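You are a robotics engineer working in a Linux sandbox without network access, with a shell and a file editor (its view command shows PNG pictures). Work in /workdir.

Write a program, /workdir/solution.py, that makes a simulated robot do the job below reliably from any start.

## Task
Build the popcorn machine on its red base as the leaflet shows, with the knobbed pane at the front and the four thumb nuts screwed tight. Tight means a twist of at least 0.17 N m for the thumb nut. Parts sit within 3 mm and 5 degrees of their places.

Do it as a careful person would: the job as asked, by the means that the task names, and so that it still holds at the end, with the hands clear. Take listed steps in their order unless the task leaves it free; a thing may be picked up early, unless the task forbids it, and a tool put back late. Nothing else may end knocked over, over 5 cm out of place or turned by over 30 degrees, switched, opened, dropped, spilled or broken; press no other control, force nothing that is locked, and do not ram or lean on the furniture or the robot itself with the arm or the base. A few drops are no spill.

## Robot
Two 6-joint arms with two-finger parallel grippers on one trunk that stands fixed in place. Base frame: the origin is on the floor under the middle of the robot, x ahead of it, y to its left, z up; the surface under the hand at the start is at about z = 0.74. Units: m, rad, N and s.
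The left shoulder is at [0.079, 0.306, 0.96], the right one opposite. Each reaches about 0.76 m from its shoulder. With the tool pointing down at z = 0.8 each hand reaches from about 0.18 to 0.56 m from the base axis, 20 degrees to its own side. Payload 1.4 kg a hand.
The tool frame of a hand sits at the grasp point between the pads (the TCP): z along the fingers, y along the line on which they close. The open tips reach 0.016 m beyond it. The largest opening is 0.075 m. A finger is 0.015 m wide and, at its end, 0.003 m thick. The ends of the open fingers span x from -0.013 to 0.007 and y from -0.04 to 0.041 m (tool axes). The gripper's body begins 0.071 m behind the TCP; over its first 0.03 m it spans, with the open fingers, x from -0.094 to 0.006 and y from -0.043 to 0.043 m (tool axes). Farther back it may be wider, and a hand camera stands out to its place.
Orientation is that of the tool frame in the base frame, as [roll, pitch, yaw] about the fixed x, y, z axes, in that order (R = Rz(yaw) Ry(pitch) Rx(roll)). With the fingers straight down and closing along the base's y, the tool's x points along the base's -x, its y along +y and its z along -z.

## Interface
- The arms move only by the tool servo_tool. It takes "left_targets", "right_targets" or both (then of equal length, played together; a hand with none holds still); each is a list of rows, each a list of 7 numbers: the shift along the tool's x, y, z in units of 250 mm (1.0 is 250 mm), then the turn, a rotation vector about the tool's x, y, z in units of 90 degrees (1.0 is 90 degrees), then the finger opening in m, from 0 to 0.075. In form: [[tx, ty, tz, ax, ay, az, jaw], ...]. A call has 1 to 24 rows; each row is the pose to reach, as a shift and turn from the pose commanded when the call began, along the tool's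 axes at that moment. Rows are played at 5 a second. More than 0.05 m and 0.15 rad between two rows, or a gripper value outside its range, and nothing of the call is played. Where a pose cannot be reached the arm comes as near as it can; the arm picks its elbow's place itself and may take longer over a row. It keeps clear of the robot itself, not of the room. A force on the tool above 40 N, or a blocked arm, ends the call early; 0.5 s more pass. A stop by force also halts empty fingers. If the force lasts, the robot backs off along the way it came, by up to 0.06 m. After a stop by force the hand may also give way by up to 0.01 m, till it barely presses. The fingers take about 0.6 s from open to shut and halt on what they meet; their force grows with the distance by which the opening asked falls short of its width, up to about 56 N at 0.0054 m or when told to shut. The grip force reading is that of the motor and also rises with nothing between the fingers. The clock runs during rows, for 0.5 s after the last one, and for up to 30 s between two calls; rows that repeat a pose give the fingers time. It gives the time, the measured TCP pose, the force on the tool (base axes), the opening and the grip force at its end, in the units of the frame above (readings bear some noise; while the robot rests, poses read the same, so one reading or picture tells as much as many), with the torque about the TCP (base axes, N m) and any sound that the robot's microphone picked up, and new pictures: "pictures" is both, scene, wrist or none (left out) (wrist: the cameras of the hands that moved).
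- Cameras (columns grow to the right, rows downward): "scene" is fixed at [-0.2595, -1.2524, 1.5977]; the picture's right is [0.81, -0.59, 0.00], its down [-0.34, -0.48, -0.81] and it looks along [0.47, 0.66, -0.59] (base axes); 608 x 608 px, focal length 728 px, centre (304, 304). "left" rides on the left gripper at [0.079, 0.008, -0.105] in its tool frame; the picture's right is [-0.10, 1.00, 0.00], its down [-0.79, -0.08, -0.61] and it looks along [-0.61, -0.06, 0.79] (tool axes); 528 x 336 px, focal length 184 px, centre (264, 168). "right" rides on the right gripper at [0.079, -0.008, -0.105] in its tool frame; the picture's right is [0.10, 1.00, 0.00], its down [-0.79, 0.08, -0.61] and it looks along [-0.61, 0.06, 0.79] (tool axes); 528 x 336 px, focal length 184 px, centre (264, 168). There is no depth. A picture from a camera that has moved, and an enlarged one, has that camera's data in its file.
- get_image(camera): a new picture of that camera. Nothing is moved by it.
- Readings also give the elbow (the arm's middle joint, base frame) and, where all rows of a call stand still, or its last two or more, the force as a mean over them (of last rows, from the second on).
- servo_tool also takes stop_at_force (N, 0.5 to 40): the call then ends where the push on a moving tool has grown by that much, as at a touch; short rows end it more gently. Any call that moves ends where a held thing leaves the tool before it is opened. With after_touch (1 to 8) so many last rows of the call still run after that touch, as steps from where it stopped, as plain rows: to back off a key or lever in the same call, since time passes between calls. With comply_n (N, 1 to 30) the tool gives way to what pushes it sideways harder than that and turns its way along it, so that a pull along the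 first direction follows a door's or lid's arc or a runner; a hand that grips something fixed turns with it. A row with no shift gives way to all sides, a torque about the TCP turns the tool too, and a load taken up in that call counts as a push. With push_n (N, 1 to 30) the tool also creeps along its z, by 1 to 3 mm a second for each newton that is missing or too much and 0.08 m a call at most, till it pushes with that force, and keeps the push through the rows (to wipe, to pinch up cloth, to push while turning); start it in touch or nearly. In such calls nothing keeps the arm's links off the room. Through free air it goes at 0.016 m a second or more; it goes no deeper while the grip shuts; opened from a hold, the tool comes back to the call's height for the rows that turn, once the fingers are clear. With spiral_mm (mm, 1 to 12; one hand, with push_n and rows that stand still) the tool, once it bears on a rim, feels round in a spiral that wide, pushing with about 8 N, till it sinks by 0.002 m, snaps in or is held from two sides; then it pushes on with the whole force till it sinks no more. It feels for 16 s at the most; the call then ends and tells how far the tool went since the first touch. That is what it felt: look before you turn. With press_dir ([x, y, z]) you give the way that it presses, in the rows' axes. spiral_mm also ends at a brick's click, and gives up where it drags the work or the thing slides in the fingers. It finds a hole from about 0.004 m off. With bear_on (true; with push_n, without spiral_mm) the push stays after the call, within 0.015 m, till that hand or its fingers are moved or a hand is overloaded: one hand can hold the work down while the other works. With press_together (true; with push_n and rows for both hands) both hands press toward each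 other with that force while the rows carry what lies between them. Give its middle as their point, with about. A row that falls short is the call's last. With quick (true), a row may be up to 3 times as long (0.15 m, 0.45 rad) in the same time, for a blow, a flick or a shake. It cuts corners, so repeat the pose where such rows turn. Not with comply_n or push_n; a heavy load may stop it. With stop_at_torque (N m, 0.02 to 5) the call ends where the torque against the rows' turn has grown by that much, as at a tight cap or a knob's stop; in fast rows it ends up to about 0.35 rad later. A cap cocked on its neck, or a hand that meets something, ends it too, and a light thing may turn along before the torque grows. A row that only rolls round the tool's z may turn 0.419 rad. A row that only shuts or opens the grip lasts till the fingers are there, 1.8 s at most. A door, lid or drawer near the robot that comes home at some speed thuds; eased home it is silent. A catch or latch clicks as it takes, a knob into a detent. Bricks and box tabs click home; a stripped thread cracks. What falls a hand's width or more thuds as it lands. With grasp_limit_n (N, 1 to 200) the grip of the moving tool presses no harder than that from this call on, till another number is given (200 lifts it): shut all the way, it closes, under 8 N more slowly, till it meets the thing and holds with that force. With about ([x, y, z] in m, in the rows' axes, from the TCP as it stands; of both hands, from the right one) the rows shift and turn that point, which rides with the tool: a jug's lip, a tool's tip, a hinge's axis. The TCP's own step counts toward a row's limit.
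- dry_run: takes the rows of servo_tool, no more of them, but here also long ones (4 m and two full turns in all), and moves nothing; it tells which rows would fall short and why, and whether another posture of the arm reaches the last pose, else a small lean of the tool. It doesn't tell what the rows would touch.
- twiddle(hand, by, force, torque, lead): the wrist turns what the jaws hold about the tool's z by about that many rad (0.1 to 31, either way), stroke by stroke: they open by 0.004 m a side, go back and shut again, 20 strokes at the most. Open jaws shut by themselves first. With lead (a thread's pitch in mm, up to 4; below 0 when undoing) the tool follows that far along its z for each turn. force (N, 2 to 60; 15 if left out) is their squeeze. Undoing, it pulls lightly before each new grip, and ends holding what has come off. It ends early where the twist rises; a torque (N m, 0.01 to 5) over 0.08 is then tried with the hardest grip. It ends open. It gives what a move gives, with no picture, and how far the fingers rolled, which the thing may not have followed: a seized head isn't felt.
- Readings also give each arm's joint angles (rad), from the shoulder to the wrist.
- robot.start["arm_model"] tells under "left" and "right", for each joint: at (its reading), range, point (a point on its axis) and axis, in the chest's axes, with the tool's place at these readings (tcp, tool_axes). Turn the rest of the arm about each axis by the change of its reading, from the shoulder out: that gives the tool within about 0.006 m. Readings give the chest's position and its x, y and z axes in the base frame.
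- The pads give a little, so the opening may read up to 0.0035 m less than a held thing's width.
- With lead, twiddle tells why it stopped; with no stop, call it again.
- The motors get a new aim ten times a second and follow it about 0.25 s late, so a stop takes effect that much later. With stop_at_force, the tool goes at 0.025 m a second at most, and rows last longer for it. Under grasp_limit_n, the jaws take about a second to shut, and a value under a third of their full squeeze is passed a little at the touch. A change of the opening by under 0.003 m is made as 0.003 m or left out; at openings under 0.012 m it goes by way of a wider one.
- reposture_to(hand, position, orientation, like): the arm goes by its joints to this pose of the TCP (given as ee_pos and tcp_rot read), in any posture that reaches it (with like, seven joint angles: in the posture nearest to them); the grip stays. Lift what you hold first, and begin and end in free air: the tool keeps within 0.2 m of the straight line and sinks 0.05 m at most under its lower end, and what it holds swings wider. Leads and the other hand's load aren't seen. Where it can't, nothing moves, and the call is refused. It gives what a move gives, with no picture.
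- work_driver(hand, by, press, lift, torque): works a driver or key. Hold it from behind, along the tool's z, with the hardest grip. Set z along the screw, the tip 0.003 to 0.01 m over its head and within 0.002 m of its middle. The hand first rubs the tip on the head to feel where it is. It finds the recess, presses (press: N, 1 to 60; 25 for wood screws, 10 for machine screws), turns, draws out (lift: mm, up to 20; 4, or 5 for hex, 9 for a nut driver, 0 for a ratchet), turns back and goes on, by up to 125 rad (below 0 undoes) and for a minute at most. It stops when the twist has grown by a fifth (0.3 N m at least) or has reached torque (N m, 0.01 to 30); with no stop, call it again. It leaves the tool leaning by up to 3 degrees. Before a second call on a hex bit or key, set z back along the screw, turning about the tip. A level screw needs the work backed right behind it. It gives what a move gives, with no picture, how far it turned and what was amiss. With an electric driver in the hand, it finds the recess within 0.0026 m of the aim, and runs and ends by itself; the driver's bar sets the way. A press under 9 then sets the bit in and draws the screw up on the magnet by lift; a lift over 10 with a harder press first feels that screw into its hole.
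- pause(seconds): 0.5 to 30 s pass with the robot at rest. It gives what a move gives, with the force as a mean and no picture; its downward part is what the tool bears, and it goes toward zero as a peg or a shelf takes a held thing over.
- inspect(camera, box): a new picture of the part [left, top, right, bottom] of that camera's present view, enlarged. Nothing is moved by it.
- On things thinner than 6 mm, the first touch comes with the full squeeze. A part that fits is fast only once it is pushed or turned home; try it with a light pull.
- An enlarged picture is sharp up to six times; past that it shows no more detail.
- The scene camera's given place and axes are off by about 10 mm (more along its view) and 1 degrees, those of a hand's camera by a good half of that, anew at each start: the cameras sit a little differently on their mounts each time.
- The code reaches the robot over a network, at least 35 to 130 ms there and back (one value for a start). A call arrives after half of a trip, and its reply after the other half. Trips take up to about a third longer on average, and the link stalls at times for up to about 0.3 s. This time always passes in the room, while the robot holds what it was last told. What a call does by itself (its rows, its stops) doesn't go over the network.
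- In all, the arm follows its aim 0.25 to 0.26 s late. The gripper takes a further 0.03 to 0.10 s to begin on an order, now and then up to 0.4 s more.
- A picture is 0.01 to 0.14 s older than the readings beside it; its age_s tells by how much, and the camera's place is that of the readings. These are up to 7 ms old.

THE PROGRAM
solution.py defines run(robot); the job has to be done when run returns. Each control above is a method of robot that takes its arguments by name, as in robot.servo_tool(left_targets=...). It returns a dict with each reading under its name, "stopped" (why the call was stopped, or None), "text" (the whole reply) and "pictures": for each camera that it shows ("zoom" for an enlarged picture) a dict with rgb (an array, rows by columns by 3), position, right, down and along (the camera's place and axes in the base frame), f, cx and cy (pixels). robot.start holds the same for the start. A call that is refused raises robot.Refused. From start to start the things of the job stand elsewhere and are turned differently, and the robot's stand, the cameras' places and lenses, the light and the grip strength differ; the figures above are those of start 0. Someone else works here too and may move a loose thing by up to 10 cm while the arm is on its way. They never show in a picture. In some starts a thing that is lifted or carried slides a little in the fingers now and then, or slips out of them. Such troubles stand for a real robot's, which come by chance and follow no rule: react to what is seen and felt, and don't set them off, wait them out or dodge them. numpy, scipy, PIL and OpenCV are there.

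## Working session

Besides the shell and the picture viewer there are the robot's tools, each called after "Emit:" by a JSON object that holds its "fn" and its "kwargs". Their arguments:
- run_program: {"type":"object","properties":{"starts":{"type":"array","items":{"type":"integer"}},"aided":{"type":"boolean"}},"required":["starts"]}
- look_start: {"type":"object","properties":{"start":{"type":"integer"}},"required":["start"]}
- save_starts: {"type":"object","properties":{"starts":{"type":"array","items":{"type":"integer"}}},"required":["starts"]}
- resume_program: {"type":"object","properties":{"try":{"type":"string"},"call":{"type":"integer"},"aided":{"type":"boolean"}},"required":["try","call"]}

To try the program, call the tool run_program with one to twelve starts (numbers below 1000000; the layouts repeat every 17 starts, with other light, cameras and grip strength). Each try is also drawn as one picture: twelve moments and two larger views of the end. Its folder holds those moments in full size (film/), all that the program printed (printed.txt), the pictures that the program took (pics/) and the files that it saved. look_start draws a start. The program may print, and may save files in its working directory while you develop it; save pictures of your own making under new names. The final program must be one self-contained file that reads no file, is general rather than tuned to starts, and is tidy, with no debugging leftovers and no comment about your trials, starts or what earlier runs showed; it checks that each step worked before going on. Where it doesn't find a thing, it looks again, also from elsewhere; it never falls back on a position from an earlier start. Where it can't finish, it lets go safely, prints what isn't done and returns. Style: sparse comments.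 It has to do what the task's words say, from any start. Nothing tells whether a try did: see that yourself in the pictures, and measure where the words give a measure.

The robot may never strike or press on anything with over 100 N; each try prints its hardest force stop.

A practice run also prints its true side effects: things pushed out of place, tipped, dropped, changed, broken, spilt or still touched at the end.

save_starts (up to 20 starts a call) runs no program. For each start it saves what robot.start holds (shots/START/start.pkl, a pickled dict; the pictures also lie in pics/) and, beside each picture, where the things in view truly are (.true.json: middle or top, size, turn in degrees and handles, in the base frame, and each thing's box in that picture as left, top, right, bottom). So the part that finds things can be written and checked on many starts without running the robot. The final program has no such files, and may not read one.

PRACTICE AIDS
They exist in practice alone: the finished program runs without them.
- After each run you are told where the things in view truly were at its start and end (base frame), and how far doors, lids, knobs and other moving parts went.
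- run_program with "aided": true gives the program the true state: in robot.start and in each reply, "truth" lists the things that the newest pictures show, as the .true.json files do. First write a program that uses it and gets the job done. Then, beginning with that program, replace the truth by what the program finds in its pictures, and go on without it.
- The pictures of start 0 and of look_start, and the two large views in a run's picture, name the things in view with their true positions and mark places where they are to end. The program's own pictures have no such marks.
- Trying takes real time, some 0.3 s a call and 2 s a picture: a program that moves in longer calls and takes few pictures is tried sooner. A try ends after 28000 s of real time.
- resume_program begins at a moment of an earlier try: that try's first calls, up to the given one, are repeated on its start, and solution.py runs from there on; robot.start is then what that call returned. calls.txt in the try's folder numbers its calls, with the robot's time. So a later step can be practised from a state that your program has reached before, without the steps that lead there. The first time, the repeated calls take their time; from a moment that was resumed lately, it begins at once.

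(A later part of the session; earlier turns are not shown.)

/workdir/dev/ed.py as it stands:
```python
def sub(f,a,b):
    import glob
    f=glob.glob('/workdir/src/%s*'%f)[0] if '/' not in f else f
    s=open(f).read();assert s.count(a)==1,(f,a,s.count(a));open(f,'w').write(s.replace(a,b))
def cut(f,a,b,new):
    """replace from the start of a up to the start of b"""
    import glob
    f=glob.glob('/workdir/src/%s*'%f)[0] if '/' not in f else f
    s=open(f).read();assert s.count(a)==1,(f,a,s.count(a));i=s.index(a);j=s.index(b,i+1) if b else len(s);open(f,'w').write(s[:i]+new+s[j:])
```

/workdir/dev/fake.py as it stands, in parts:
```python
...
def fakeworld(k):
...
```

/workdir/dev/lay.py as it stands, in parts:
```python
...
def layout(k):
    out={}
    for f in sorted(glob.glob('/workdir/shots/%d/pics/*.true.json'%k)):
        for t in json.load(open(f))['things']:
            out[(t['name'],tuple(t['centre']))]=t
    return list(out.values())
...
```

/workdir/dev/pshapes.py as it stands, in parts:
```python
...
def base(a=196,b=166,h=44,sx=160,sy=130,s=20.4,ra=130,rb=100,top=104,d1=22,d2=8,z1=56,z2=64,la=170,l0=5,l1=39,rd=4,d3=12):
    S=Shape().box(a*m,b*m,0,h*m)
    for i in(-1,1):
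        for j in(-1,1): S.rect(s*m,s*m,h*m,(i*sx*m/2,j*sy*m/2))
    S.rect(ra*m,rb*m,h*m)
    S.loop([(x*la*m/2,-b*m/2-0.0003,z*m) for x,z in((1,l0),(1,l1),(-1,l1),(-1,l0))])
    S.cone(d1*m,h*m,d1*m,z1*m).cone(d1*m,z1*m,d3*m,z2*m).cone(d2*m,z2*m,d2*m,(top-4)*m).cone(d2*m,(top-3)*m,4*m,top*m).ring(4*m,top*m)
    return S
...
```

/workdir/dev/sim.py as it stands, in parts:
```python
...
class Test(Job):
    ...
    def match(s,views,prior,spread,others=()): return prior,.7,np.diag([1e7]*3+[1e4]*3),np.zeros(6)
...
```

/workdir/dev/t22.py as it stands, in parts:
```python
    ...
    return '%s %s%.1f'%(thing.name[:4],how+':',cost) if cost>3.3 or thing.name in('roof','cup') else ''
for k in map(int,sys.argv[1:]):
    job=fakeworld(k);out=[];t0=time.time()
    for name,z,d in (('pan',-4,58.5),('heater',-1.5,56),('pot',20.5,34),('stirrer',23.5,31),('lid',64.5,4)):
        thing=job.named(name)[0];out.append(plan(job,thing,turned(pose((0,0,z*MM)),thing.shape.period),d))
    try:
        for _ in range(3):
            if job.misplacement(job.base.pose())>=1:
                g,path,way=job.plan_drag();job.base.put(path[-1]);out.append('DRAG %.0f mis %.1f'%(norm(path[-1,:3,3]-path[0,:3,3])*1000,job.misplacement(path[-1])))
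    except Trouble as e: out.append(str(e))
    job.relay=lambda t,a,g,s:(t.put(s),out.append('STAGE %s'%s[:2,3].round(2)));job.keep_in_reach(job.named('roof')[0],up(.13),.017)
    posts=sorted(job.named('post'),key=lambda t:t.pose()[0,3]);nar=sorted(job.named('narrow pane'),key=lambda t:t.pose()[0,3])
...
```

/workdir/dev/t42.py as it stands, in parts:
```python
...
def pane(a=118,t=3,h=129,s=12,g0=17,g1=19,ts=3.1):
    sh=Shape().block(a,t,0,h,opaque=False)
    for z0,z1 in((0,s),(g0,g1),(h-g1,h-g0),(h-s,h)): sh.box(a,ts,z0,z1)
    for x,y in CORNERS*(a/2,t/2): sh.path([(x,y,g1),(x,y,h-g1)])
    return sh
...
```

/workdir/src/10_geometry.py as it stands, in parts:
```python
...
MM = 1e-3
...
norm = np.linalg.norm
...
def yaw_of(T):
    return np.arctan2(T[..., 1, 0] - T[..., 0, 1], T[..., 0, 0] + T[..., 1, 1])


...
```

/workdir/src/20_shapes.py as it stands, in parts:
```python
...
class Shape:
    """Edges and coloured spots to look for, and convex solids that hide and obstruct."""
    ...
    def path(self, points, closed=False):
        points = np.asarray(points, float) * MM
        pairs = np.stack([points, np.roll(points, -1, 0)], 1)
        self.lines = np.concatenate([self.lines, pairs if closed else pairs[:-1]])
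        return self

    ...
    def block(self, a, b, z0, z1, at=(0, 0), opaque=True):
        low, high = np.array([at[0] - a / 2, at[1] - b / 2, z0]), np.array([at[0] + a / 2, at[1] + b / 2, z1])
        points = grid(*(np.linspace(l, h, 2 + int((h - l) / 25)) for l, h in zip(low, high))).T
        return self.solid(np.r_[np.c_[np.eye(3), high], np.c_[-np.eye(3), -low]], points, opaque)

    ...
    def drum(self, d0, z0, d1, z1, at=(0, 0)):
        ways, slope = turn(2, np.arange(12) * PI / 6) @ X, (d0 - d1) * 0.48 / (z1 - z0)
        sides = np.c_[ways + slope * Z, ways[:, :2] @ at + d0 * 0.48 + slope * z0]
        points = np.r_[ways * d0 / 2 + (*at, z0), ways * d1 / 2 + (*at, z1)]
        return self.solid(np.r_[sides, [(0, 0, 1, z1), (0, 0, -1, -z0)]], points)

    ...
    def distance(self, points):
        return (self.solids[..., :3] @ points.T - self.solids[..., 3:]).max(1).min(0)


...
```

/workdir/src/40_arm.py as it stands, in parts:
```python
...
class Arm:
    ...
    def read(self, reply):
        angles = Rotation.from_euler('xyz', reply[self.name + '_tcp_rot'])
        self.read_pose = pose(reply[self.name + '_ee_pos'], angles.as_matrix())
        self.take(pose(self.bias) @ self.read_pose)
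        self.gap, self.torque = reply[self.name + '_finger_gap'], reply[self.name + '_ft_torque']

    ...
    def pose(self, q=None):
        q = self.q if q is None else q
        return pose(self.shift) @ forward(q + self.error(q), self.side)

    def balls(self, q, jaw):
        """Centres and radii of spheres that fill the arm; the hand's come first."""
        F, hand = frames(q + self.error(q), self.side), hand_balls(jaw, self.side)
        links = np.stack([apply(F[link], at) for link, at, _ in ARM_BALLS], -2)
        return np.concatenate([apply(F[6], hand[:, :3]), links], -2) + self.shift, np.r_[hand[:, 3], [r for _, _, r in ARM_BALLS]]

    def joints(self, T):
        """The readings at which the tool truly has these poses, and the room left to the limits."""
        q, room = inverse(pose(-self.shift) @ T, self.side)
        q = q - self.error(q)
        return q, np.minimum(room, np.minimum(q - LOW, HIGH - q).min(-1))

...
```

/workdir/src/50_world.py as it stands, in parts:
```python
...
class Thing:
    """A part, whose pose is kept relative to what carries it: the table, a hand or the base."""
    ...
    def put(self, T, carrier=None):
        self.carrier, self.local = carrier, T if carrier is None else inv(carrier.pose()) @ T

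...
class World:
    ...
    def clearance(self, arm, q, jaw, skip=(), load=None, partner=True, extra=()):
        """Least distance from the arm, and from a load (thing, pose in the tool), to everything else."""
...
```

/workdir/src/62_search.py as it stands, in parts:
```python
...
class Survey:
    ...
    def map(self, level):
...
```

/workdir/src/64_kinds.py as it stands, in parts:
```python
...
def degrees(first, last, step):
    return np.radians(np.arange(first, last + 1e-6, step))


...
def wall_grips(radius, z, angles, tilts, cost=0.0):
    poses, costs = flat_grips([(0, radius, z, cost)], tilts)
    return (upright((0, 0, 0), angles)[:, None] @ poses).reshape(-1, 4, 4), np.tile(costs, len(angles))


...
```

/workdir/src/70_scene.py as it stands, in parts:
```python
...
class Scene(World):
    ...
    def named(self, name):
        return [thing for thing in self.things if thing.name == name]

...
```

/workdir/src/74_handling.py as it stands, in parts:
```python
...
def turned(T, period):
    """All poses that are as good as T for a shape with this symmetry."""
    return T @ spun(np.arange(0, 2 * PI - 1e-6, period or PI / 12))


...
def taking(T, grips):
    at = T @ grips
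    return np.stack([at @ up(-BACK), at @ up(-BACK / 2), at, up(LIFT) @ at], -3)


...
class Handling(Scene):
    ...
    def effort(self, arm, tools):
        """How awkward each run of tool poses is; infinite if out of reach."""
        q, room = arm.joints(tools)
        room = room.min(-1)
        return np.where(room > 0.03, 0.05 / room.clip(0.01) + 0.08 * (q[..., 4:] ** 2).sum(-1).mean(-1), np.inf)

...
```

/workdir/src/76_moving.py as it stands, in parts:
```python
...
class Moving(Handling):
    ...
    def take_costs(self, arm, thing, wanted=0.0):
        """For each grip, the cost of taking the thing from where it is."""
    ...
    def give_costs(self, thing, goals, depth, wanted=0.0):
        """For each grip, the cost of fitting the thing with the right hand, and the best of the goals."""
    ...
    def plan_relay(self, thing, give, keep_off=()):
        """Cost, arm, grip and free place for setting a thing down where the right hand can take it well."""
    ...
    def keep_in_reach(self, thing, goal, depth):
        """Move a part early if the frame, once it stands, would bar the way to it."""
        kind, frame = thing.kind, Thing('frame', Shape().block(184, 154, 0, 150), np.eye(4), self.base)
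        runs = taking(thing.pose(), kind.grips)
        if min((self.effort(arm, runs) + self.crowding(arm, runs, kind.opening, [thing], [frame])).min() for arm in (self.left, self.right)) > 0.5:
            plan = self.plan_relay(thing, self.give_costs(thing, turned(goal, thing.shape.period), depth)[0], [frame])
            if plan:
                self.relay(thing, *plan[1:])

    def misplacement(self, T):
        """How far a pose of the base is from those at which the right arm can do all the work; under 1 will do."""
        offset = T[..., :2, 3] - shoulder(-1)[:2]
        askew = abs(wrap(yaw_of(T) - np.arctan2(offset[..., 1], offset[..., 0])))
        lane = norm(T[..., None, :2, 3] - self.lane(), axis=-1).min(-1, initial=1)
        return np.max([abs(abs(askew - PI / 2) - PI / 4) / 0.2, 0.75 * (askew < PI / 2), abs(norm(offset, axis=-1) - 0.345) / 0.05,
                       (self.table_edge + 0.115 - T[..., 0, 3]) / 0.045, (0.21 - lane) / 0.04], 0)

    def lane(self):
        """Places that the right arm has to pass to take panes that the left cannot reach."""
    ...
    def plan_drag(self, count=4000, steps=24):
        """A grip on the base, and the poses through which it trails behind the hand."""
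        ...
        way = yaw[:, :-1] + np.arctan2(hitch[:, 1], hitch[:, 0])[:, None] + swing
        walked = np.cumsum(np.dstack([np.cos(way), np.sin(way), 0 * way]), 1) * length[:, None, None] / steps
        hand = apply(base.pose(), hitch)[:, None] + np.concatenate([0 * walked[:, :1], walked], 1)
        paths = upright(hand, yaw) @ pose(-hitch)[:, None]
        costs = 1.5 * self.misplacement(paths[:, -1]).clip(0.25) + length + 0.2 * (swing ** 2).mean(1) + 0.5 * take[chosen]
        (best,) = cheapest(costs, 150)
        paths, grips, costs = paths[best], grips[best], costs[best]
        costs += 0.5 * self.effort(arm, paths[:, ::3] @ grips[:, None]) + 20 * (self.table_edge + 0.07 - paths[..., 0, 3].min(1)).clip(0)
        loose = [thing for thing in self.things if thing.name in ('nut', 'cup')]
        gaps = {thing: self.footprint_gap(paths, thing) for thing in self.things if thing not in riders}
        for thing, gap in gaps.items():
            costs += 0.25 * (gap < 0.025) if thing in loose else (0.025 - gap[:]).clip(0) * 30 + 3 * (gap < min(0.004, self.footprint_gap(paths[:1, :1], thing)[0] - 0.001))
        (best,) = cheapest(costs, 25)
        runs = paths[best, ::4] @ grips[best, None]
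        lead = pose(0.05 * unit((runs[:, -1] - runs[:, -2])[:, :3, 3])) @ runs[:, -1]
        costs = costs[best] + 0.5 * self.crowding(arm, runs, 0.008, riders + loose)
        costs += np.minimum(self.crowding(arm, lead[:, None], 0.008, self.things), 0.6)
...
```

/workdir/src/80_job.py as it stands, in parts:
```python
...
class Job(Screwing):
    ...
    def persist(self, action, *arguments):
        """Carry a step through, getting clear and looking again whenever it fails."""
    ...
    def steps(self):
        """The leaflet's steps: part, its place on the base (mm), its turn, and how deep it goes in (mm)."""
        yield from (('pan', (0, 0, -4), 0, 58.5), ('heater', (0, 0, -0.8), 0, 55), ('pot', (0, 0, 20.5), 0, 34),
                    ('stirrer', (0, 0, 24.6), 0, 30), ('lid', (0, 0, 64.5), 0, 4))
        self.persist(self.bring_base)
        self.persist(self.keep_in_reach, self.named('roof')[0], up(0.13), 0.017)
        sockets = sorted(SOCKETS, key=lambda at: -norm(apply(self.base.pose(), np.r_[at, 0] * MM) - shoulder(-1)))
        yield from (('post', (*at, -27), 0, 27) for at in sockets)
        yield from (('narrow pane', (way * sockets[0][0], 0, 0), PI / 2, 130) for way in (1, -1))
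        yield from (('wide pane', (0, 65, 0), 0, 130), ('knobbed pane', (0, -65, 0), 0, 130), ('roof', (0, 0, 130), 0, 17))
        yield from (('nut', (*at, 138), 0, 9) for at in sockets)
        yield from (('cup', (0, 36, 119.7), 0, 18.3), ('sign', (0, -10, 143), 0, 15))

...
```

```bash
cd /workdir; cat > dev/t49.py <<'E'
exec(open('/workdir/dev/fake.py').read())
np.set_printoptions(precision=2,suppress=True)
job=fakeworld(16)
for t in job.things: print(t.name,t.pose()[:3,3])
def log(*a): print(*a)
for name,z,d in (('pan',-4,58.5),('heater',-.8,55),('pot',20.5,34)):
    th=job.named(name)[0];goals=turned(pose((0,0,z*MM)),th.shape.period)
    take=job.take_costs(job.right,th);print(name,take.min(),job.take_costs(job.left,th).min())
    give,goal=job.give_costs(th,goals,d*MM,take);print((take+give).min())
    ideal,_=job.give_costs(th,goals,d*MM);print('ideal',ideal.min(),np.isfinite(ideal).sum())
    for i in range(3): p=job.plan_relay(th,ideal);print(p and p[0])
    th.carrier,th.local=job.base,goals[0]
E
python dev/t49.py; cat src/70_scene.py | sed -n 1,200p
```

```text
base [ 0.48 -0.03  0.79]
pan [ 0.33 -0.48  0.74]
heater [ 0.3  -0.11  0.74]
pot [0.65 0.01 0.74]
stirrer [ 0.45 -0.33  0.74]
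lid [ 0.43 -0.22  0.74]
roof [ 0.54 -0.48  0.74]
pane rack [0.38 0.2  0.74]
sign [0.38 0.2  0.75]
knobbed pane [0.43 0.2  0.74]
narrow pane [0.48 0.2  0.74]
narrow pane [0.53 0.2  0.74]
wide pane [0.58 0.2  0.74]
post rack [0.48 0.35 0.74]
post [0.39 0.35 0.75]
post [0.45 0.35 0.75]
post [0.51 0.35 0.75]
post [0.57 0.35 0.75]
pan 0.403616194231904 inf
1.1223008260662803
ideal 0.6976115218958873 40
relay pan right 1.71 [ 335.09 -633.1   740.  ] [ 0.  47.5 22. ] [ 0.17  0.   -0.98]
1.7071854580232846
relay pan right 1.7 [ 334.41 -649.2   740.  ] [ 0.  47.5 22. ] [ 0.17  0.   -0.98]
1.7035811794168985
relay pan right 1.72 [ 339.49 -657.83  740.  ] [ 0.  47.5 22. ] [ 0.17  0.   -0.98]
1.721000451316413
heater 0.38333843697383413 0.45304479896112787
0.9527935876607665
ideal 0.47148751871007466 96
relay heater right 1.49 [289.27  35.42 740.  ] [ 0.  0. 20.] [-0.12  0.12 -0.98]
1.4868397391545676
relay heater right 1.49 [305.37  58.62 740.  ] [ 0.  0. 20.] [-0.12  0.12 -0.98]
1.4851983719996678
relay heater right 1.48 [ 308.68 -654.71  740.  ] [ 0.  0. 20.] [-0.12  0.12 -0.98]
1.484959785283034
pot inf inf
inf
ideal 0.512614555340958 144
None
None
None
# ---------------------------------------------------------------- learning the scene

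def viewpoints(arm, target, distance, heading, pitch, roll):
    """Tool poses from which the camera sees the target beside the fingers."""
    R = tool(np.zeros(3), heading, pitch, roll)[..., :3, :3]
    return pose(target - R @ (-np.sin(0.3), 0, np.cos(0.3)) * distance[:, None] - R @ arm.mount[:3, 3], R)


def bearing(arm, point):
    return np.arctan2(*(point - shoulder(arm.side))[1::-1])


class Scene(World):
    """Calibrates the arms and finds the parts."""

    def add(self, name, T):
        thing = Thing(name, KINDS[name].shape, T)
        thing.kind = KINDS[name]
        self.things.append(thing)
        return thing

    def named(self, name):
        return [thing for thing in self.things if thing.name == name]

    def rest(self, arm):
        q = inverse(tool(shoulder(arm.side) + (0.12, 0.2 * arm.side, 0.1), 1.03 * arm.side, 0.5), arm.side)[0]
        if norm(q - arm.q) > 0.1:
            self.travel(arm, q)

    def sweep(self, arm, shift=0.0):
        """Pictures of the table from above, on this arm's side."""
        pictures, (width, height) = [], arm.view_size()
        if arm.jaw < OPEN and not arm.held:
            arm.grip(OPEN)
        for heading in np.array((-0.15, -0.9) if arm is self.left else (-0.7, -0.1, 0.55)) + shift:
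            for r, z, pitch in ((0.26, 1.0, 0.05), (0.32, 1.1, 0.45)):
                p = shoulder(arm.side) * (1, 1, 0) + turn(2, heading) @ (r, 0, z)
                T = tool(p + np.arange(0, 0.12, 0.02)[:, None] * Z, heading, pitch + np.arange(6) * 0.12)
                q, room = inverse(T, arm.side)
                usable = np.flatnonzero((room > 0.03) & (self.clearance(arm, q, OPEN) > 0.025))
                if len(usable):
                    self.travel(arm, q[usable[0]])
                    pictures += [arm.photo([left * width, 0, (left + 0.5) * width, height / 2]) for left in (0.04, 0.46)]
        return pictures

    def finger_pictures(self, arm):
        width, height = arm.view_size()
        pictures = []
        for jaw in (0, OPEN):
            arm.grip(jaw, 7)
            pictures.append(arm.photo([0.3 * width, 0.3 * height, 0.7 * width, 0.7 * height]))
        return pictures

    def circle_round(self, arm, T, count=10):
        """Pictures of the base from postures that differ as much as they can."""
        draw, target = self.random.uniform, T[:3, 3]
        q, room = arm.joints(viewpoints(arm, target, draw(0.24, 0.42, 3000), bearing(arm, target) + draw(-1.3, 1.3, 3000),
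                                        draw(-0.2, 0.9, 3000), draw(-2, 2, 3000)))
        q = q[room > 0.15][:300]
        q = q[self.clearance(arm, q, OPEN) > 0.03]
        chosen, pictures = list(q[:1]), []
        while 0 < len(chosen) < count:
            chosen.append(q[norm((q[:, None] - chosen) * (3, 1, 1, 1, 1.3, 0.7), axis=2).min(1).argmax()])
        while chosen:
            try:
                self.travel(arm, chosen.pop(int(norm(arm.q - chosen, axis=1).argmin())))
                pictures.append(arm.close_up(target + grid((-0.12, 0.12), (-0.12, 0.12), (-0.02, 0.02)).T))
            except Trouble:
                continue
        self.rest(arm)
        return pictures

    def calibrate(self, T, mounts):
        """Work out both arms' errors from views of the base; gives the base's pose and those views."""
        arms, shape = [self.left, self.right], KINDS['base'].shape
        pictures = [picture for arm in arms for picture in self.circle_round(arm, T)]
        for spread, reach in ((spread_of(20, 40), 100), (spread_of(4, 10), 30), (spread_of(3, 10), 15)):
            sightings = []
            for picture in pictures:
                picture.place()
                seen, score, information, _ = fit([(shape, picture, hand_screen(picture))], T, spread, reach)
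                if score > 0.5:
                    sightings.append((picture, seen, information))
            if len(sightings) < 6:
                raise Trouble('the base was not seen often enough')
            T, misfits = solve_arms(arms, mounts, sightings, T, self.table)
        if min(sum(p.arm is arm and m < 6 for (p, _, _), m in zip(sightings, misfits)) for arm in arms) < 7:
            raise Trouble('the views of the base disagree')
        return T, pictures

    def facing(self, T, pictures):
        """The base's pose, turned so that the label is at its front."""
        redness = []
        for way in (1, -1):
            points, scores = apply(T, grid((-70, -40, 30, 75), [-83.5 * way], (-10, -36)).T * MM), [0.5]
            for picture in pictures:
                picture.place()
                if unit(picture.T[:3, 3] - points.mean(0)) @ T[:3, 1] * way < -0.15:
                    seen = picture.shows(points, hand_screen(picture))
                    scores += list(colour_scores(picture, picture.project(points)[None])[0, seen, 0])
            redness.append(np.mean(scores))
        return T @ upright((0, 0, 0), PI * (redness[0] > redness[1]))

    def learn(self):
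        arms, mounts = (self.left, self.right), {}
        self.things = [Thing('unseen', Shape().block(700, 1800, 0, 190), pose((0.6, 0, self.table)))]
        for arm in arms:
            self.rest(arm)
        for attempt in range(3):
            pictures = []
            for arm in arms:
                own = self.sweep(arm, 0.15 * attempt * (-1) ** attempt)
                arm.grey, pictures = table_grey(own, self.table), pictures + own
                mount, score = find_mount(self.finger_pictures(arm))
                if score > 0.6:
                    arm.mount = mounts[arm] = mount
                self.rest(arm)
            unseen, self.things = self.things, []
            try:
                found = Survey(self, [p for p in pictures if p.arm is self.right]).find(KINDS['base'], ROUGH)
                self.things = unseen
                T, views = self.calibrate(found[0][1], mounts)
                self.table, self.things = T[2, 3] - BASE_TOP, []
                self.base = self.add('base', self.facing(T, pictures + views))
                self.take_stock(Survey(self, pictures))
                return
            except Trouble as trouble:
                print('Looking again:', trouble)
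                self.things = unseen
        raise Trouble('not all parts were found')

    def take_stock(self, survey):
        for name, rack, level, slots in RACKS:
            whole = Shape(rack.period).add(rack)
            for kind, at in slots:
                whole.add(KINDS[kind].shape, pose(np.array(at) * MM))
            score, T = survey.find(Kind(whole, level / MM, 0, (None, None)))[0]
            if score < 0.2:
                raise Trouble('the %s was not found' % name)
            self.things.append(Thing(name, rack, T))
            for kind, at in slots:
                self.add(kind, T @ pose(np.array(at) * MM))
        self.fence_leaflet(survey)
        for name in ('roof', 'pan', 'pot', 'lid', 'heater', 'cup', 'stirrer', 'nut', 'nut', 'nut', 'nut'):
            score, T = survey.find(KINDS[name])[0]
            if score < 0.25:
                raise Trouble('the %s was not found' % name)
            self.add(name, T)
        parts = [thing for thing in self.things if thing.kind]
        self.table_edge = min(apply(part.pose(), part.shape.hull)[:, 0].min() for part in parts) - 0.01

    def fence_leaflet(self, survey):
        """The leaflet on its stand shows as a large, pale, printed patch at the back."""
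        layers = survey.map(0.008)
        pale = (layers[..., 2 + COLOURS.index('cream')] > 0.7) & (survey.cells[..., 0] > 0.55)
        pale = cv2.morphologyEx(cv2.morphologyEx(np.uint8(pale), cv2.MORPH_OPEN, np.ones((3, 3))), cv2.MORPH_CLOSE, np.ones((9, 9)))
        count, labels, stats, _ = cv2.connectedComponentsWithStats(pale)
        patches = [labels == k for k in range(1, count) if stats[k, cv2.CC_STAT_AREA] * CELL ** 2 > 0.012 and stats[k, cv2.CC_STAT_WIDTH] * CELL > 0.25]
        for patch in sorted(patches, key=lambda patch: -norm(layers[patch, :2], axis=1).sum()):
            points = survey.cells[patch]
            front, (right, left) = np.percentile(points[:, 0], 2), np.percentile(points[:, 1], (1, 99))
            fence = Thing('leaflet', Shape(), pose((front, (left + right) / 2, self.table)))
            for k in range(4):
                fence.shape.block(200, (left - right) / MM, 0, 70 + 60 * k, (100 + 25 * k, 0))
            log('leaflet', fence.pose()[:3, 3] * 1000, round(norm(layers[patch, :2], axis=1).sum()), min(fence.distance(thing.points()).min() for thing in self.things))
            if min(fence.distance(thing.points()).min() for thing in self.things) > 0:
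                return self.things.append(fence)
```

```bash
cd /workdir; cat > dev/t49.py <<'E'
exec(open('/workdir/dev/fake.py').read())
np.set_printoptions(precision=2,suppress=True)
job=fakeworld(16)
th=job.named('pot')[0]
print(th.pose()[:3,3]*1000,yaw_of(job.base.pose()))
for arm in (job.right,job.left):
  for tilt in (30,40,50,60,70):
    grips=wall_grips(42.5, 48, degrees(0, 345, 15), np.radians([tilt]))[0]
    runs=taking(th.pose(),grips);e=job.effort(arm,runs);ok=np.isfinite(e)
    if ok.any():
        q=arm.joints(runs[ok,:3])[0];c=job.clearance(arm,q.reshape(-1,6),th.kind.opening,partner=False).reshape(-1,3).min(1)
        who=[(t.name,round(1000*min((t.distance(arm.balls(q[c.argmax()],th.kind.opening)[0])-arm.balls(q[0],th.kind.opening)[1]).ravel()),1)) for t in job.things]
        print(arm.name,tilt,e[ok],c*1000,[w for w in who if w[1]<15])
    else: print(arm.name,tilt,'none')
E
python dev/t49.py; grep -n "def pot_shape" -A12 src/20_shapes.py; python - <<'E'
import sys;sys.path.insert(0,'/workdir/dev')
from lay import layout
import numpy as np
for k in range(17):
    print(k,[(t['name'].split()[-1],round(min(np.hypot(t['centre'][0]-.079,t['centre'][1]-s*.306) for s in(1,-1)),2)) for t in layout(k) if min(np.hypot(t['centre'][0]-.079,t['centre'][1]-s*.306) for s in(1,-1))>.56])
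E
```

```text
[649.  10. 740.] -1.5707963267948966
right 30 none
right 40 none
right 50 [0.35 0.22 0.24 0.45 1.56 0.3  0.22 0.25 0.73] [-23.95 -22.96 -26.96 -22.48 -22.95 -26.25 -22.96 -26.96 -17.19] [('base', np.float64(-17.2)), ('pot', np.float64(6.3))]
right 60 [0.13 0.1  0.13 0.2  0.71 0.3  0.15 0.11 0.11 0.16 0.5  0.24] [-47.37 -47.37 -47.37 -27.57  -1.36 -47.37 -47.37 -47.37 -46.26 -25.43  -1.37 -47.37] [('base', np.float64(11.2)), ('pot', np.float64(4.6))]
right 70 [0.09 0.08 0.1  0.16 0.33 1.74 0.22 0.12 0.08 0.08 0.11 0.21 0.41 0.14] [-51.65 -51.65 -42.25 -29.21 -25.16 -34.44 -51.66 -51.65 -51.65 -45.69 -27.71 -25.16 -36.09 -51.65] [('base', np.float64(9.5)), ('pot', np.float64(2.3))]
left 30 none
left 40 none
left 50 [0.69 0.29 0.18 0.17 0.25 0.33 0.18 0.17 0.24] [-22.96 -17.21  -5.22 -26.96 -22.96 -29.35  -4.96 -22.11 -26.96] [('base', np.float64(10.4)), ('pot', np.float64(6.3)), ('pane rack', np.float64(-2.0)), ('narrow pane', np.float64(-5.0)), ('narrow pane', np.float64(-0.3)), ('wide pane', np.float64(-3.9))]
left 60 [0.27 0.38 0.17 0.11 0.09 0.11 0.2  0.28 0.13 0.09 0.1  0.14] [-47.37 -28.34 -28.37 -14.34 -33.33 -47.37 -47.37 -24.6  -28.37 -18.37 -22.25 -47.37] [('base', np.float64(-0.9)), ('pot', np.float64(4.7)), ('pane rack', np.float64(-14.3)), ('narrow pane', np.float64(-4.4)), ('narrow pane', np.float64(-4.1))]
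left 70 [0.21 1.7  0.26 0.14 0.09 0.07 0.08 0.13 0.34 0.67 0.17 0.09 0.07 0.08 0.12] [-51.66 -51.67 -35.33 -42.25 -33.35 -32.84 -51.65 -51.65 -51.65 -25.16 -33.82 -42.25 -33.35 -25.16 -51.66] [('pot', np.float64(2.3)), ('pane rack', np.float64(-2.1)), ('wide pane', np.float64(-6.3))]
138:def pot_shape(d=88, h=48, inner=82, hole=9, floor=3):
139-    shape = Shape().ring(d, h).ring(inner, h).ring(hole, floor).drum(d, 0, d, floor).outline(d, 5, d, h)
140-    return shape.tube(d, 3, 0, h).paint('steel', circle(50, floor)).paint('steel', circle(d, 30))
141-
142-
143-def stirrer_shape(d=18, h=34, bore=9, r=36, t=3, z0=1, z1=8):
144-    shape = Shape(2 * PI / 3).cone(d, 0, d, h).ring(d, h).ring(bore, h).paint('gold', circle(13.5, h, 6))
145-    blade = Shape().box(r - 9, t, z0, z1, ((r + 9) / 2, 0)).paint('gold', grid((15, 23, 31), [0], [z1]).T)
146-    for k in range(3):
147-        shape.add(blade, upright((0, 0, 0), k * 2 * PI / 3))
148-    return shape.paint('gold', circle(d, 18, 6))
149-
150-
0 [('pot', np.float64(0.59))]
1 []
2 []
3 []
4 [('pane', np.float64(0.56))]
5 []
6 []
7 [('pot', np.float64(0.61)), ('pane', np.float64(0.61)), ('pane', np.float64(0.56)), ('roof', np.float64(0.61))]
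8 [('pane', np.float64(0.56))]
9 [('pot', np.float64(0.58)), ('pane', np.float64(0.56))]
10 [('stirrer', np.float64(0.6)), ('roof', np.float64(0.56))]
11 [('pane', np.float64(0.59))]
12 [('pot', np.float64(0.57)), ('pane', np.float64(0.61)), ('pane', np.float64(0.56)), ('roof', np.float64(0.59))]
13 []
14 [('pane', np.float64(0.56))]
15 [('pane', np.float64(0.59))]
16 [('pot', np.float64(0.64))]
```

```bash
cd /workdir; cat > dev/t49.py <<'E'
exec(open('/workdir/dev/fake.py').read())
np.set_printoptions(precision=0,suppress=True)
job=fakeworld(16)
th=job.named('pot')[0]
for arm in (job.right,job.left):
  for tilt in (40,43,46,50,54):
    grips=wall_grips(42.5, 48, degrees(0, 355, 5), np.radians([tilt]))[0]
    runs=taking(th.pose(),grips);e=job.effort(arm,runs[:,2:3]);ok=np.isfinite(e)
    if ok.any():
        q=arm.joints(runs[ok,:3])[0];c=job.clearance(arm,q.reshape(-1,6),th.kind.opening,partner=False).reshape(-1,3)
        c2=job.clearance(arm,q.reshape(-1,6),th.kind.opening,[job.base],partner=False).reshape(-1,3)
        k=c[:,2].argmax();k2=c.min(1).argmax()
        print(arm.name,tilt,ok.sum(),'best grasp',c[k]*1000,np.isfinite(job.effort(arm,runs[ok][k][:,None])),'best run',c[k2]*1000,'nobase',c2.min(1).max()*1000)
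    else: print(arm.name,tilt,'none')
E
python dev/t49.py; grep -n "def hand_balls" -A22 src/20_shapes.py
```

```text
right 40 none
right 43 12 best grasp [ -3. -14. -10.] [ True  True  True False] best run [ 25.   7. -10.] nobase 6.997748488346657
right 46 21 best grasp [  3.  -8. -13.] [ True  True  True False] best run [  3.  -8. -13.] nobase 6.755617571350127
right 50 27 best grasp [ 8. -9. -6.] [ True  True  True False] best run [ 8. -9. -6.] nobase 6.33461263049913
right 54 31 best grasp [ 6. -2.  6.] [ True  True  True  True] best run [13. -1. -1.] nobase 5.5353239030769155
left 40 11 best grasp [-20.  -7.   7.] [ True  True  True False] best run [ 9.  7. -1.] nobase 7.191393940460059
left 43 21 best grasp [-21.  -9.   7.] [ True  True  True  True] best run [ 7.  7. -0.] nobase 6.993277320703769
left 46 26 best grasp [-21. -11.   7.] [ True  True  True  True] best run [4. 5. 0.] nobase 6.7633761165291855
left 50 32 best grasp [-5. -1.  0.] [ True  True  True  True] best run [1. 6. 0.] nobase 6.32613387410526
left 54 34 best grasp [-0.  5. -4.] [ True  True  True  True] best run [-0.  5. -4.] nobase 5.542525309477501
240:def hand_balls(jaw, side):
241-    """Spheres (x, y, z, radius) that fill the hand, in the tool frame."""
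242-    balls = []
243-    for z, r in ((14.5, 1.5), (9, 2), (2, 2.5), (-7, 3.5), (-17, 5), (-29, 7.5), (-43, 10.5), (-55, 12)):
244-        back = max(z - 22 - max(0, -z - 25), -94) + r
245-        for x in np.linspace(7 - r, back, int((7 - r - back) / max(2 * r, 7)) + 2):
246-            balls += [(x, way * (jaw / 2 / MM + r), z, r) for way in (-1, 1)]
247-    balls += [(x, y, -73, 20) for x in (-81, -56, -31, -7) for y in (-30, 0, 30)]
248-    balls += [(-44, 0, z, 36) for z in (-100, -130, -165)] + [(-84, 0, -92, 18)]
249-    rail = 50 + (75 - max(jaw / MM - 18, 0)) / 2
250-    balls += [(-52, y, -60, 9) for y in np.outer((-1, 1), np.linspace(45, rail, 4)).ravel()]
251-    balls += [(x, 8 * side, -106, 14) for x in (0, 20, 40, 60)] + [(87, 8 * side, -110, CAMERA)]
252-    return np.array(balls) * MM
253-
254-
```

```bash
cd /workdir; python - <<'E'
exec(open('dev/ed.py').read())
sub('76',"loose = [thing for thing in self.things if thing.name in ('nut', 'cup')]","loose = [thing for thing in self.things if thing.name in ('nut', 'cup', 'stirrer', 'lid') and thing not in riders]")
sub('76',"""            plan = self.plan_relay(thing, self.give_costs(thing, turned(goal, thing.shape.period), depth)[0], [frame])
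""","""            ways = [*self.lane()[::2], *(pane.pose()[:2, 3] for pane in self.things if pane.kind and pane.kind.passable)]
            ways = [Thing('way', Shape().drum(160, 0, 160, 11), pose((*at, self.table))) for at in ways]
            plan = self.plan_relay(thing, self.give_costs(thing, turned(goal, thing.shape.period), depth)[0], [frame, *ways])
""")
sub('80',"""        yield from (('pan', (0, 0, -4), 0, 58.5), ('heater', (0, 0, -0.8), 0, 55), ('pot', (0, 0, 20.5), 0, 34),
                    ('stirrer', (0, 0, 24.6), 0, 30), ('lid', (0, 0, 64.5), 0, 4))
""","""        for name, z, depth in (('pan', -4, 58.5), ('heater', -0.8, 55), ('pot', 20.5, 34), ('stirrer', 24.6, 30), ('lid', 64.5, 4)):
            if min(self.take_costs(arm, self.named(name)[0]).min() for arm in (self.left, self.right)) == np.inf:
                self.persist(self.bring_base)
            yield name, (0, 0, z), 0, depth
""")
s=open('dev/t22.py').read()
s=s.replace("""        thing=job.named(name)[0];out.append(plan""","""        thing=job.named(name)[0]
        if min(job.take_costs(a,thing).min() for a in(job.left,job.right))==np.inf: bring()
        out.append(plan""")
a=s.index("    try:\n        for _ in range(3)");b=s.index("    job.relay=lambda")
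s=s[:a]+"    bring()\n"+s[b:]
s=s.replace("for k in map(int","""def bring():
    try:
        for _ in range(3):
            if job.misplacement(job.base.pose())>=1:
                g,path,way=job.plan_drag()
                for t in way:
                    p=job.plan_relay(t,t.kind.costs,[Thing('way', Shape().block(230, 210, -50, 0), T) for T in path[::4]]);out.append('clear %s %s'%(t.name,p and p[0].round(1)))
                    if p: t.put(p[3])
                job.base.put(path[-1]);out.append('DRAG %.0f mis %.1f'%(norm(path[-1,:3,3]-path[0,:3,3])*1000,job.misplacement(path[-1])))
    except Trouble as e: out.append(str(e))
for k in map(int""")
open('dev/t22.py','w').write(s)
E
(timeout 570 python dev/t22.py 16 3 13 > tmp/a.txt 2>&1 &  timeout 570 python dev/t22.py 7 8 12 > tmp/b.txt 2>&1; wait); cat tmp/a.txt tmp/b.txt | cut -c1-300
```

```text
16 clear stirrer 0.8 clear lid 1.0 DRAG 320 mis 1.7 DRAG 32 mis 1.0 DRAG 37 mis 0.2 STAGE [ 0.4 -0.7] wide p2:4.2 roof d:1.5 t22
3 DRAG 135 mis 0.3 STAGE [ 0.3 -0.6] roof d:1.1 t11
13 DRAG 289 mis 0.8 STAGE [ 0.4 -0.7] wide p2:3.6 knob p2:4.4 roof d:1.4 t21
7 DRAG 329 mis 0.9 wide p2:4.6 knob p2:3.9 roof rr:3.3 sign p2:4.3 t25
8 DRAG 71 mis 0.2 STAGE [ 0.4 -0.7] roof d:1.2 t15
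12 DRAG 323 mis 0.8 wide p2:4.6 knob p2:3.9 roof d:1.4 t16
```

```bash
cd /workdir
grep -l "send:" runs/0[23]*/log.txt; grep -h "TROUBLE" runs/0[23]*/log.txt | grep "send:" | cut -c1-170; for d in runs/031_start21 runs/032_start8; do n=$(grep -n "TROUBLE.*send:" $d/log.txt | head -1 | cut -d: -f1); sed -n "$((n-7)),$((n+8))p" $d/log.txt | cut -c1-170; echo; done
```

```text
runs/029_start19/log.txt
runs/029_start21/log.txt
runs/031_start18/log.txt
runs/031_start21/log.txt
runs/032_start10/log.txt
runs/032_start8/log.txt
runs/032_start9/log.txt
[98] TROUBLE the cup is not where it was persist>bring_base>relay>pick>reach>line>steer>send:721
[245] TROUBLE the post is not where it was persist>install>fetch>pick>reach>line>steer>send:721
[1297] TROUBLE the nut is not where it was persist>put_back>set_down>travel>glide>send:731
[155] TROUBLE the post is not where it was persist>install>seat>approach>travel>glide>send:731
[1401] TROUBLE the nut is not where it was persist>install>start_nut>approach>travel>glide>send:736
[210] TROUBLE the stirrer is not where it was persist>install>seat>approach>travel>glide>send:736
[1462] TROUBLE the nut is not where it was persist>back_off>line>steer>send:736
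[1522] TROUBLE the nut is not where it was persist>back_off>line>steer>send:736
[1539] TROUBLE the nut is not where it was persist>install>fetch>pick>reach>line>steer>send:736
[1556] TROUBLE the nut is not where it was persist>install>fetch>pick>reach>line>steer>send:736
[1575] TROUBLE the nut is not where it was persist>install>fetch>pick>reach>line>steer>send:736
[1592] TROUBLE the nut is not where it was persist>install>fetch>pick>reach>line>steer>send:736
[1609] TROUBLE the nut is not where it was persist>install>fetch>pick>reach>line>steer>send:736
[141] direct post 1.29
[144]    fit 0144_11 post/r 0.68 0.54 [-1.2  0.8  0.7 -0.1  0.   2.8]
[146]    fit 0146_12 post/r 0.82 0.56 [-0.1 -0.1  4.1 -0.2 -0.  -5.6]
[149] gap post 19.5
[153]    fit 0153_13 post/r 0.89 0.51 [-0.2 -0.4  0.4 -0.  -0.  -1.2]
[154]   ! servo_tool {'stopped': 'stopped in row 5 (right hand): the held thing left the tool; the commanded pose is now the measured one', 'heard': 'thud'}
[155] CHECKPOINT trouble_0155 time 253
[155] TROUBLE the post is not where it was persist>install>seat>approach>travel>glide>send:731
[160] view left 0.27 0.36 0.25 0.0
[163]    fit 0163_14 post/l 0.00 0.06 [  8.7  16.2  -2.4  -2.3  -0.5 -25.5]
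[164] view right 0.27 0.45 0.25 0.0
[168]    fit 0168_15 post/r 0.00 0.65 [  12.1   -1.7   -0.5   12.    -2.2 -195.5]
[170] refind post 0.06 [  -8.9  -24.2   -0.1   -0.2   -0.  -814.8]
[203] refind post 0.04 [  -70.7   -61.6     0.3     1.1     0.3 -1343.8]
[235] refind post 0.05 [  -70.7   -61.6     0.3     1.1     0.3 -1343.8]
[236] CHECKPOINT trouble_0236 time 350

[199] direct stirrer 0.82
[202]    fit 0202_54 stirrer/r 0.64 0.89 [ 0.5 -0.4 -0.2 -0.5 -0.2 -3.1]
[204]    fit 0204_55 stirrer/r 0.63 0.88 [ 0.1 -0.3 -0.1  0.  -0.1 -3.7]
[206] gap stirrer 16.2
[208]    fit 0208_56 stirrer/r 0.67 0.99 [-0.2  0.3  0.1  6.4 19.1 16.7]
[209]   ! servo_tool {'stopped': 'stopped in row 5 (right hand): the held thing left the tool; the commanded pose is now the measured one'}
[210] CHECKPOINT trouble_0210 time 318
[210] TROUBLE the stirrer is not where it was persist>install>seat>approach>travel>glide>send:736
[213] view right 0.25 -0.16 0.0 0.0
[216]    fit 0216_57 stirrer/r 0.00 0.44 [-14.7   9.1   1.2  -0.5  -4.2 139.2]
[217] view left 0.27 0.75 0.0 0.0
[221]    fit 0221_58 stirrer/l 0.00 0.53 [-13.7   1.4  -0.6  -0.4  -7.5 -19.4]
[223] refind stirrer 0.56 [  -14.      4.      0.9     1.6    -0.1 -1277.6]
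[223] direct stirrer 0.93
[226]    fit 0226_59 stirrer/r 0.67 0.94 [ 0.8  2.7 -0.5 -1.   0.1 -0.1]
[228]    fit 0228_60 stirrer/r 0.65 0.94 [ 0.4 -0.  -0.2 -0.3  0.1  1.2]
```

```bash
cd /workdir; cat src/62_search.py; grep -n "class Lost" -A8 src/10_geometry.py
```

```text
# ---------------------------------------------------------------- finding things on the table

CELL = 0.0025
AREA = np.array([(0.16, -0.84), (0.86, 0.54)])
LYING = spread_of((10, 10, 1.5), (6, 6, 150))
ROUGH = spread_of((20, 20, 15), (40, 40, 150))


def table_grey(pictures, table):
    points = grid(np.arange(0.3, 0.7, 0.01), np.arange(-0.6, 0.4, 0.01), [table]).T
    colours = np.concatenate([p.sample(p.project(points)[None])[0][p.shows(points, hand_screen(p))] for p in pictures])
    return np.median(colours[np.ptp(colours, axis=1) < 0.35 * colours.max(1)], 0)


class Survey:
    """Pictures of the table, seen as maps of edges and colours at any height."""

    def __init__(self, world, pictures):
        self.world, self.pictures, self.maps = world, pictures, {}
        for picture in pictures:
            picture.place()
        self.cells = np.stack(np.meshgrid(*(np.arange(*span, CELL) for span in AREA.T), indexing='ij'), -1)

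    def map(self, level):
        if level not in self.maps:
            points = np.dstack([self.cells, np.full(self.cells.shape[:2], self.world.table + level)])
            total, weights = 0, 1e-6
            for picture in self.pictures:
                coarse = points[::4, ::4]
                seen = picture.shows(coarse.reshape(-1, 3), hand_screen(picture)).reshape(coarse.shape[:2])
                seen = cv2.resize(cv2.erode(np.uint8(seen), np.ones((2, 2))), points.shape[1::-1], interpolation=cv2.INTER_NEAREST)
                pixels = picture.project(points)
                weight = np.float32(seen / norm(points - picture.T[:3, 3], axis=-1) ** 4)[..., None]
                total = total + weight * np.dstack([edge_field(picture.sample(pixels), 1), colour_scores(picture, pixels)])
                weights = weights + weight
            self.maps[level] = np.float32(total / weights)
        return self.maps[level]

    def propose(self, shape, level, count):
        """Upright poses at which the shape's edges and colours at that level fit the map best."""
        lines = shape.lines[(abs(shape.lines[..., 2] - level) < 0.0035).all(1)]
        lengths = norm(lines[:, 1] - lines[:, 0], axis=1)
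        index = np.repeat(np.arange(len(lines)), 1 + (lengths / CELL).astype(int))
        share = (np.arange(len(index)) - np.searchsorted(index, index) + 0.5) / np.bincount(index)[index]
        points = lines[index, 0] + share[:, None] * (lines[index, 1] - lines[index, 0])
        spots = shape.spots[abs(shape.spots[:, 2] - level) < 0.022]
        radius = norm(np.r_[points, spots[:, :3]][:, :2], axis=1).max()
        half, layers = int(radius / CELL) + 2, self.map(level)
        best, best_yaw = np.full(layers.shape[:2], -1.0), np.zeros(layers.shape[:2])
        for yaw in np.arange(0, shape.period + 1e-6, min(0.2, 0.009 / radius)):
            R, kernel = turn(2, yaw), np.zeros((2 * half + 1, 2 * half + 1, layers.shape[2]), np.float32)
            along = unit(lines[index, 1] - lines[index, 0]) @ R.T
            i, j = (np.round((points @ R.T)[:, :2] / CELL).astype(int) + half).T
            np.add.at(kernel[..., :2], (i, j), doubled(along * (1, -1, 0)) * 2 / len(points))
            i, j = (np.round((spots[:, :3] @ R.T)[:, :2] / CELL).astype(int) + half).T
            np.add.at(kernel, (i, j, 2 + spots[:, 3].astype(int)), 1 / len(spots))
            response = sum(cv2.filter2D(layers[..., k], -1, kernel[..., k], borderType=cv2.BORDER_CONSTANT)
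                           for k in range(layers.shape[2]) if kernel[..., k].any())
            best_yaw[response > best] = yaw
            best = np.maximum(best, response)
        return [upright((*self.cells[i, j], self.world.table), best_yaw[i, j]) for j, i in peaks_of(best, count, 9)]

    def judge(self, shape, T, thing=None, spread=LYING, count=3):
        """The pose fitted in the pictures that show the place best, and how well it looks there."""
        points, ranked = apply(T, shape.hull[::max(1, len(shape.hull) // 40)]), []
        for picture in self.pictures:
            if picture.shows(points).mean() > 0.4:
                screens = hand_screen(picture) + self.world.screens(picture.arm, thing)
                ranked.append((picture.shows(points, screens).mean() ** 2 / norm(picture.T[:3, 3] - T[:3, 3]), picture, screens))
        results = []
        for worth, picture, screens in sorted(ranked, key=lambda item: -item[0])[:count]:
            view = (shape, picture, screens)
            fitted, score = fit([view], T, spread, 50 if spread is ROUGH else 12)[:2]
            results.append((score * colour_match(view, fitted), worth, fitted))
        if not results:
            return 0.0, T
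        score = np.average([r[0] for r in results], weights=[r[1] + 1e-6 for r in results])
        return score, max(results, key=lambda r: r[0] * r[1])[2]

    def find(self, kind, spread=LYING, thing=None, count=5):
        """Places where a thing of this kind may stand, the likeliest first, as (score, pose)."""
        found, shape, lift = [], kind.shape, pose(kind.floor * Z)
        for T in self.propose(Shape(shape.period).add(shape, lift), kind.level, 30):
            middle = apply(T, [(0, 0, 0.008)])
            if len(found) < count and all(other.distance(middle)[0] > 0.004 for other in self.world.things if other is not thing):
                turns = (0, PI) if shape.period == 2 * PI else (0,)
                found.append(max((self.judge(shape, T @ lift @ upright((0, 0, 0), a), thing, spread) for a in turns), key=lambda r: r[0]))
        return sorted(found, key=lambda r: -r[0]) or [(0.0, None)]


23:class Lost(Trouble):
24-    """A thing is not where it was thought to be."""
25-
26-    def __init__(self, thing):
27-        super().__init__('the %s is not where it was' % thing.name)
28-        self.thing = thing
29-
30-
31-# ---------------------------------------------------------------- poses
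```

```bash
cd /workdir; for e in 029_start19:98 029_start21:245 031_start21:155 032_start8:210 032_start10:1401 031_start18:1297; do d=runs/${e%:*}; n=${e#*:}; echo "== $e: lifts before: $(awk -F'[][]' -v n=$n '$2<n && /\] gap /' $d/log.txt | awk '{printf "%s ",$3}')"; k=$(grep -n "^\[$n\] TROUBLE" $d/log.txt | head -1 | cut -d: -f1); sed -n "$((k-6)),$((k-2))p" $d/log.txt | cut -c1-130; done; echo; echo slides; grep -H "fit .*/[rl] 0.[3-9]" runs/03[012]*/log.txt | python -c "
import sys,re
for l in sys.stdin:
    pass
"; python - <<'E'
import glob,re
import numpy as np
for f in sorted(glob.glob('/workdir/runs/0[23]*/log.txt')):
    L=open(f).read().split('\n');k=0
    for i,l in enumerate(L):
        m=re.match(r'\[(\d+)\] gap ([a-z ]+) ([\d.]+)',l)
        if m:
            k+=1
            for l2 in L[i+1:i+30]:
                if '] gap' in l2 or 'hover' in l2: break
                m2=re.match(r'\[(\d+)\]    fit \S+ ([a-z ]+)/(.) ([\d.]+) \S+ \[(.*)\]',l2)
                if m2 and m2[2]==m[2] and float(m2[4])>0:
                    v=np.array(m2[5].replace('-',' -').split(),float)
                    if np.linalg.norm(v[:3])>7: print(f.split('/')[3],k,m[2],m2[1],m2[3],v[:3]);break
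E
```

```text
== 029_start19:98: lifts before: cup 
[92]    fit 0092_1 cup/r 0.59 0.96 [-0.6  0.1  1.4 -0.1  0.1  2.8]
[94]    fit 0094_2 cup/r 0.52 0.80 [-0.4  0.   0.4  0.1 -0.3  0.1]
[96]   ! servo_tool {'stopped': 'stopped in row 3 (right hand): the held thing left the tool; the commanded pose is now the measur
[96] gap cup 44.7
[97]   ! servo_tool {'stopped': 'stopped in row 5 (right hand): the held thing left the tool; the commanded pose is now the measur
== 029_start21:245: lifts before: cup cup cup base post post post 
[234]    fit 0234_40 post/r 0.60 0.79 [ -0.1   4.4   0.8   2.1   4.5 -12.5]
[237]    fit 0237_41 post/r 0.66 0.88 [ 0.1 -1.   0.4  1.1  1.6  0.9]
[240] gap post 19.5
[243]    fit 0243_42 post/r 0.68 0.72 [  0.3  -0.3 -28.5  17.8 -20.1   1.8]
[244]   ! servo_tool {'stopped': 'stopped in row 4 (right hand): the held thing left the tool; the commanded pose is now the measu
== 031_start21:155: lifts before: cup base post 
[144]    fit 0144_11 post/r 0.68 0.54 [-1.2  0.8  0.7 -0.1  0.   2.8]
[146]    fit 0146_12 post/r 0.82 0.56 [-0.1 -0.1  4.1 -0.2 -0.  -5.6]
[149] gap post 19.5
[153]    fit 0153_13 post/r 0.89 0.51 [-0.2 -0.4  0.4 -0.  -0.  -1.2]
[154]   ! servo_tool {'stopped': 'stopped in row 5 (right hand): the held thing left the tool; the commanded pose is now the measu
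== 032_start8:210: lifts before: pan heater pot stirrer 
[202]    fit 0202_54 stirrer/r 0.64 0.89 [ 0.5 -0.4 -0.2 -0.5 -0.2 -3.1]
[204]    fit 0204_55 stirrer/r 0.63 0.88 [ 0.1 -0.3 -0.1  0.  -0.1 -3.7]
[206] gap stirrer 16.2
[208]    fit 0208_56 stirrer/r 0.67 0.99 [-0.2  0.3  0.1  6.4 19.1 16.7]
[209]   ! servo_tool {'stopped': 'stopped in row 5 (right hand): the held thing left the tool; the commanded pose is now the measu
== 032_start10:1401: lifts before: pan heater pot stirrer lid cup base post post post post post post post post narrow narrow narrow wide wide wide knobbed roof nut nut nut nut 
[1392] CHECKPOINT trouble_1392 time 2648
[1392] TROUBLE the right arm is held back persist>install>fetch>pick>reach:782
[1398] strokes [ 9 24 24 24 24 24 23 21]
[1398] direct nut 0.41
[1400]   ! servo_tool {'stopped': 'stopped in row 5 (right hand): the held thing left the tool; the commanded pose is now the meas
== 031_start18:1297: lifts before: cup base post post post post post post post post roof nut nut 
[1290] not seen in hand
[1293] CHECKPOINT trouble_1293 time 2476
[1293] TROUBLE the right arm is held back persist>install>start_nut>approach>hover>reach:777
[1293] GAVE UP 15 the right arm is held back
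[1296]   ! servo_tool {'stopped': 'stopped in row 9 (right hand): the held thing left the tool; the commanded pose is now the meas

slides
029_start18 5 nut 220 r [  1.5  -3.8 -32.9]
029_start21 7 post 243 r [  0.3  -0.3 -28.5]
030_start17 4 post 222 r [-3.4 -7.2 -1.1]
030_start17 5 post 314 r [-2.4  6.9  1.5]
030_start18 12 knobbed pane 927 r [-8.4  5.4 -7.6]
030_start19 5 post 230 r [-11.4  -1.7  -0.5]
030_start20 11 knobbed pane 659 l [-4.1  2.5 -8. ]
030_start21 6 narrow pane 265 r [ 1.2 -7.1 -1.3]
030_start21 11 knobbed pane 564 r [  9.2  19.5 -27.7]
031_start17 5 post 251 r [-6.3  3.4 -1. ]
031_start18 13 nut 1221 r [ 0.4 16.2 -4.5]
031_start19 14 nut 638 l [-9.3  3.4 -3.5]
031_start22 9 post 341 r [ -3.9  -4.4 -16. ]
031_start22 10 narrow pane 392 l [  5.3  -0.1 -19.9]
032_start10 3 pot 167 r [ 7.4 -1.6  1.4]
032_start10 10 post 387 l [ -3.4   0.7 -40.6]
032_start10 29 sign 1987 r [ 1.7  6.  -7.2]
032_start13 3 pot 260 r [ 7.  -0.8  2.8]
032_start13 8 post 522 r [2.8 6.2 1.9]
032_start13 12 post 656 r [-2.  10.8 -0.2]
032_start13 26 knobbed pane 1189 l [5.1 2.  4.9]
032_start13 35 sign 1997 l [ 5.5 -2.9  5.3]
032_start6 8 post 345 l [ -0.6  -1.8 -23.1]
032_start8 23 nut 1308 l [-1.9  5.3 -7.9]
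032_start9 7 post 323 l [-4.2  1.5  5.6]
032_start9 16 narrow pane 647 l [ 7.4 -2.1  3.2]
032_start9 32 cup 1634 l [-5.9 -2.1  7.5]
032_start9 33 sign 1667 l [2.1 1.8 7.7]
```

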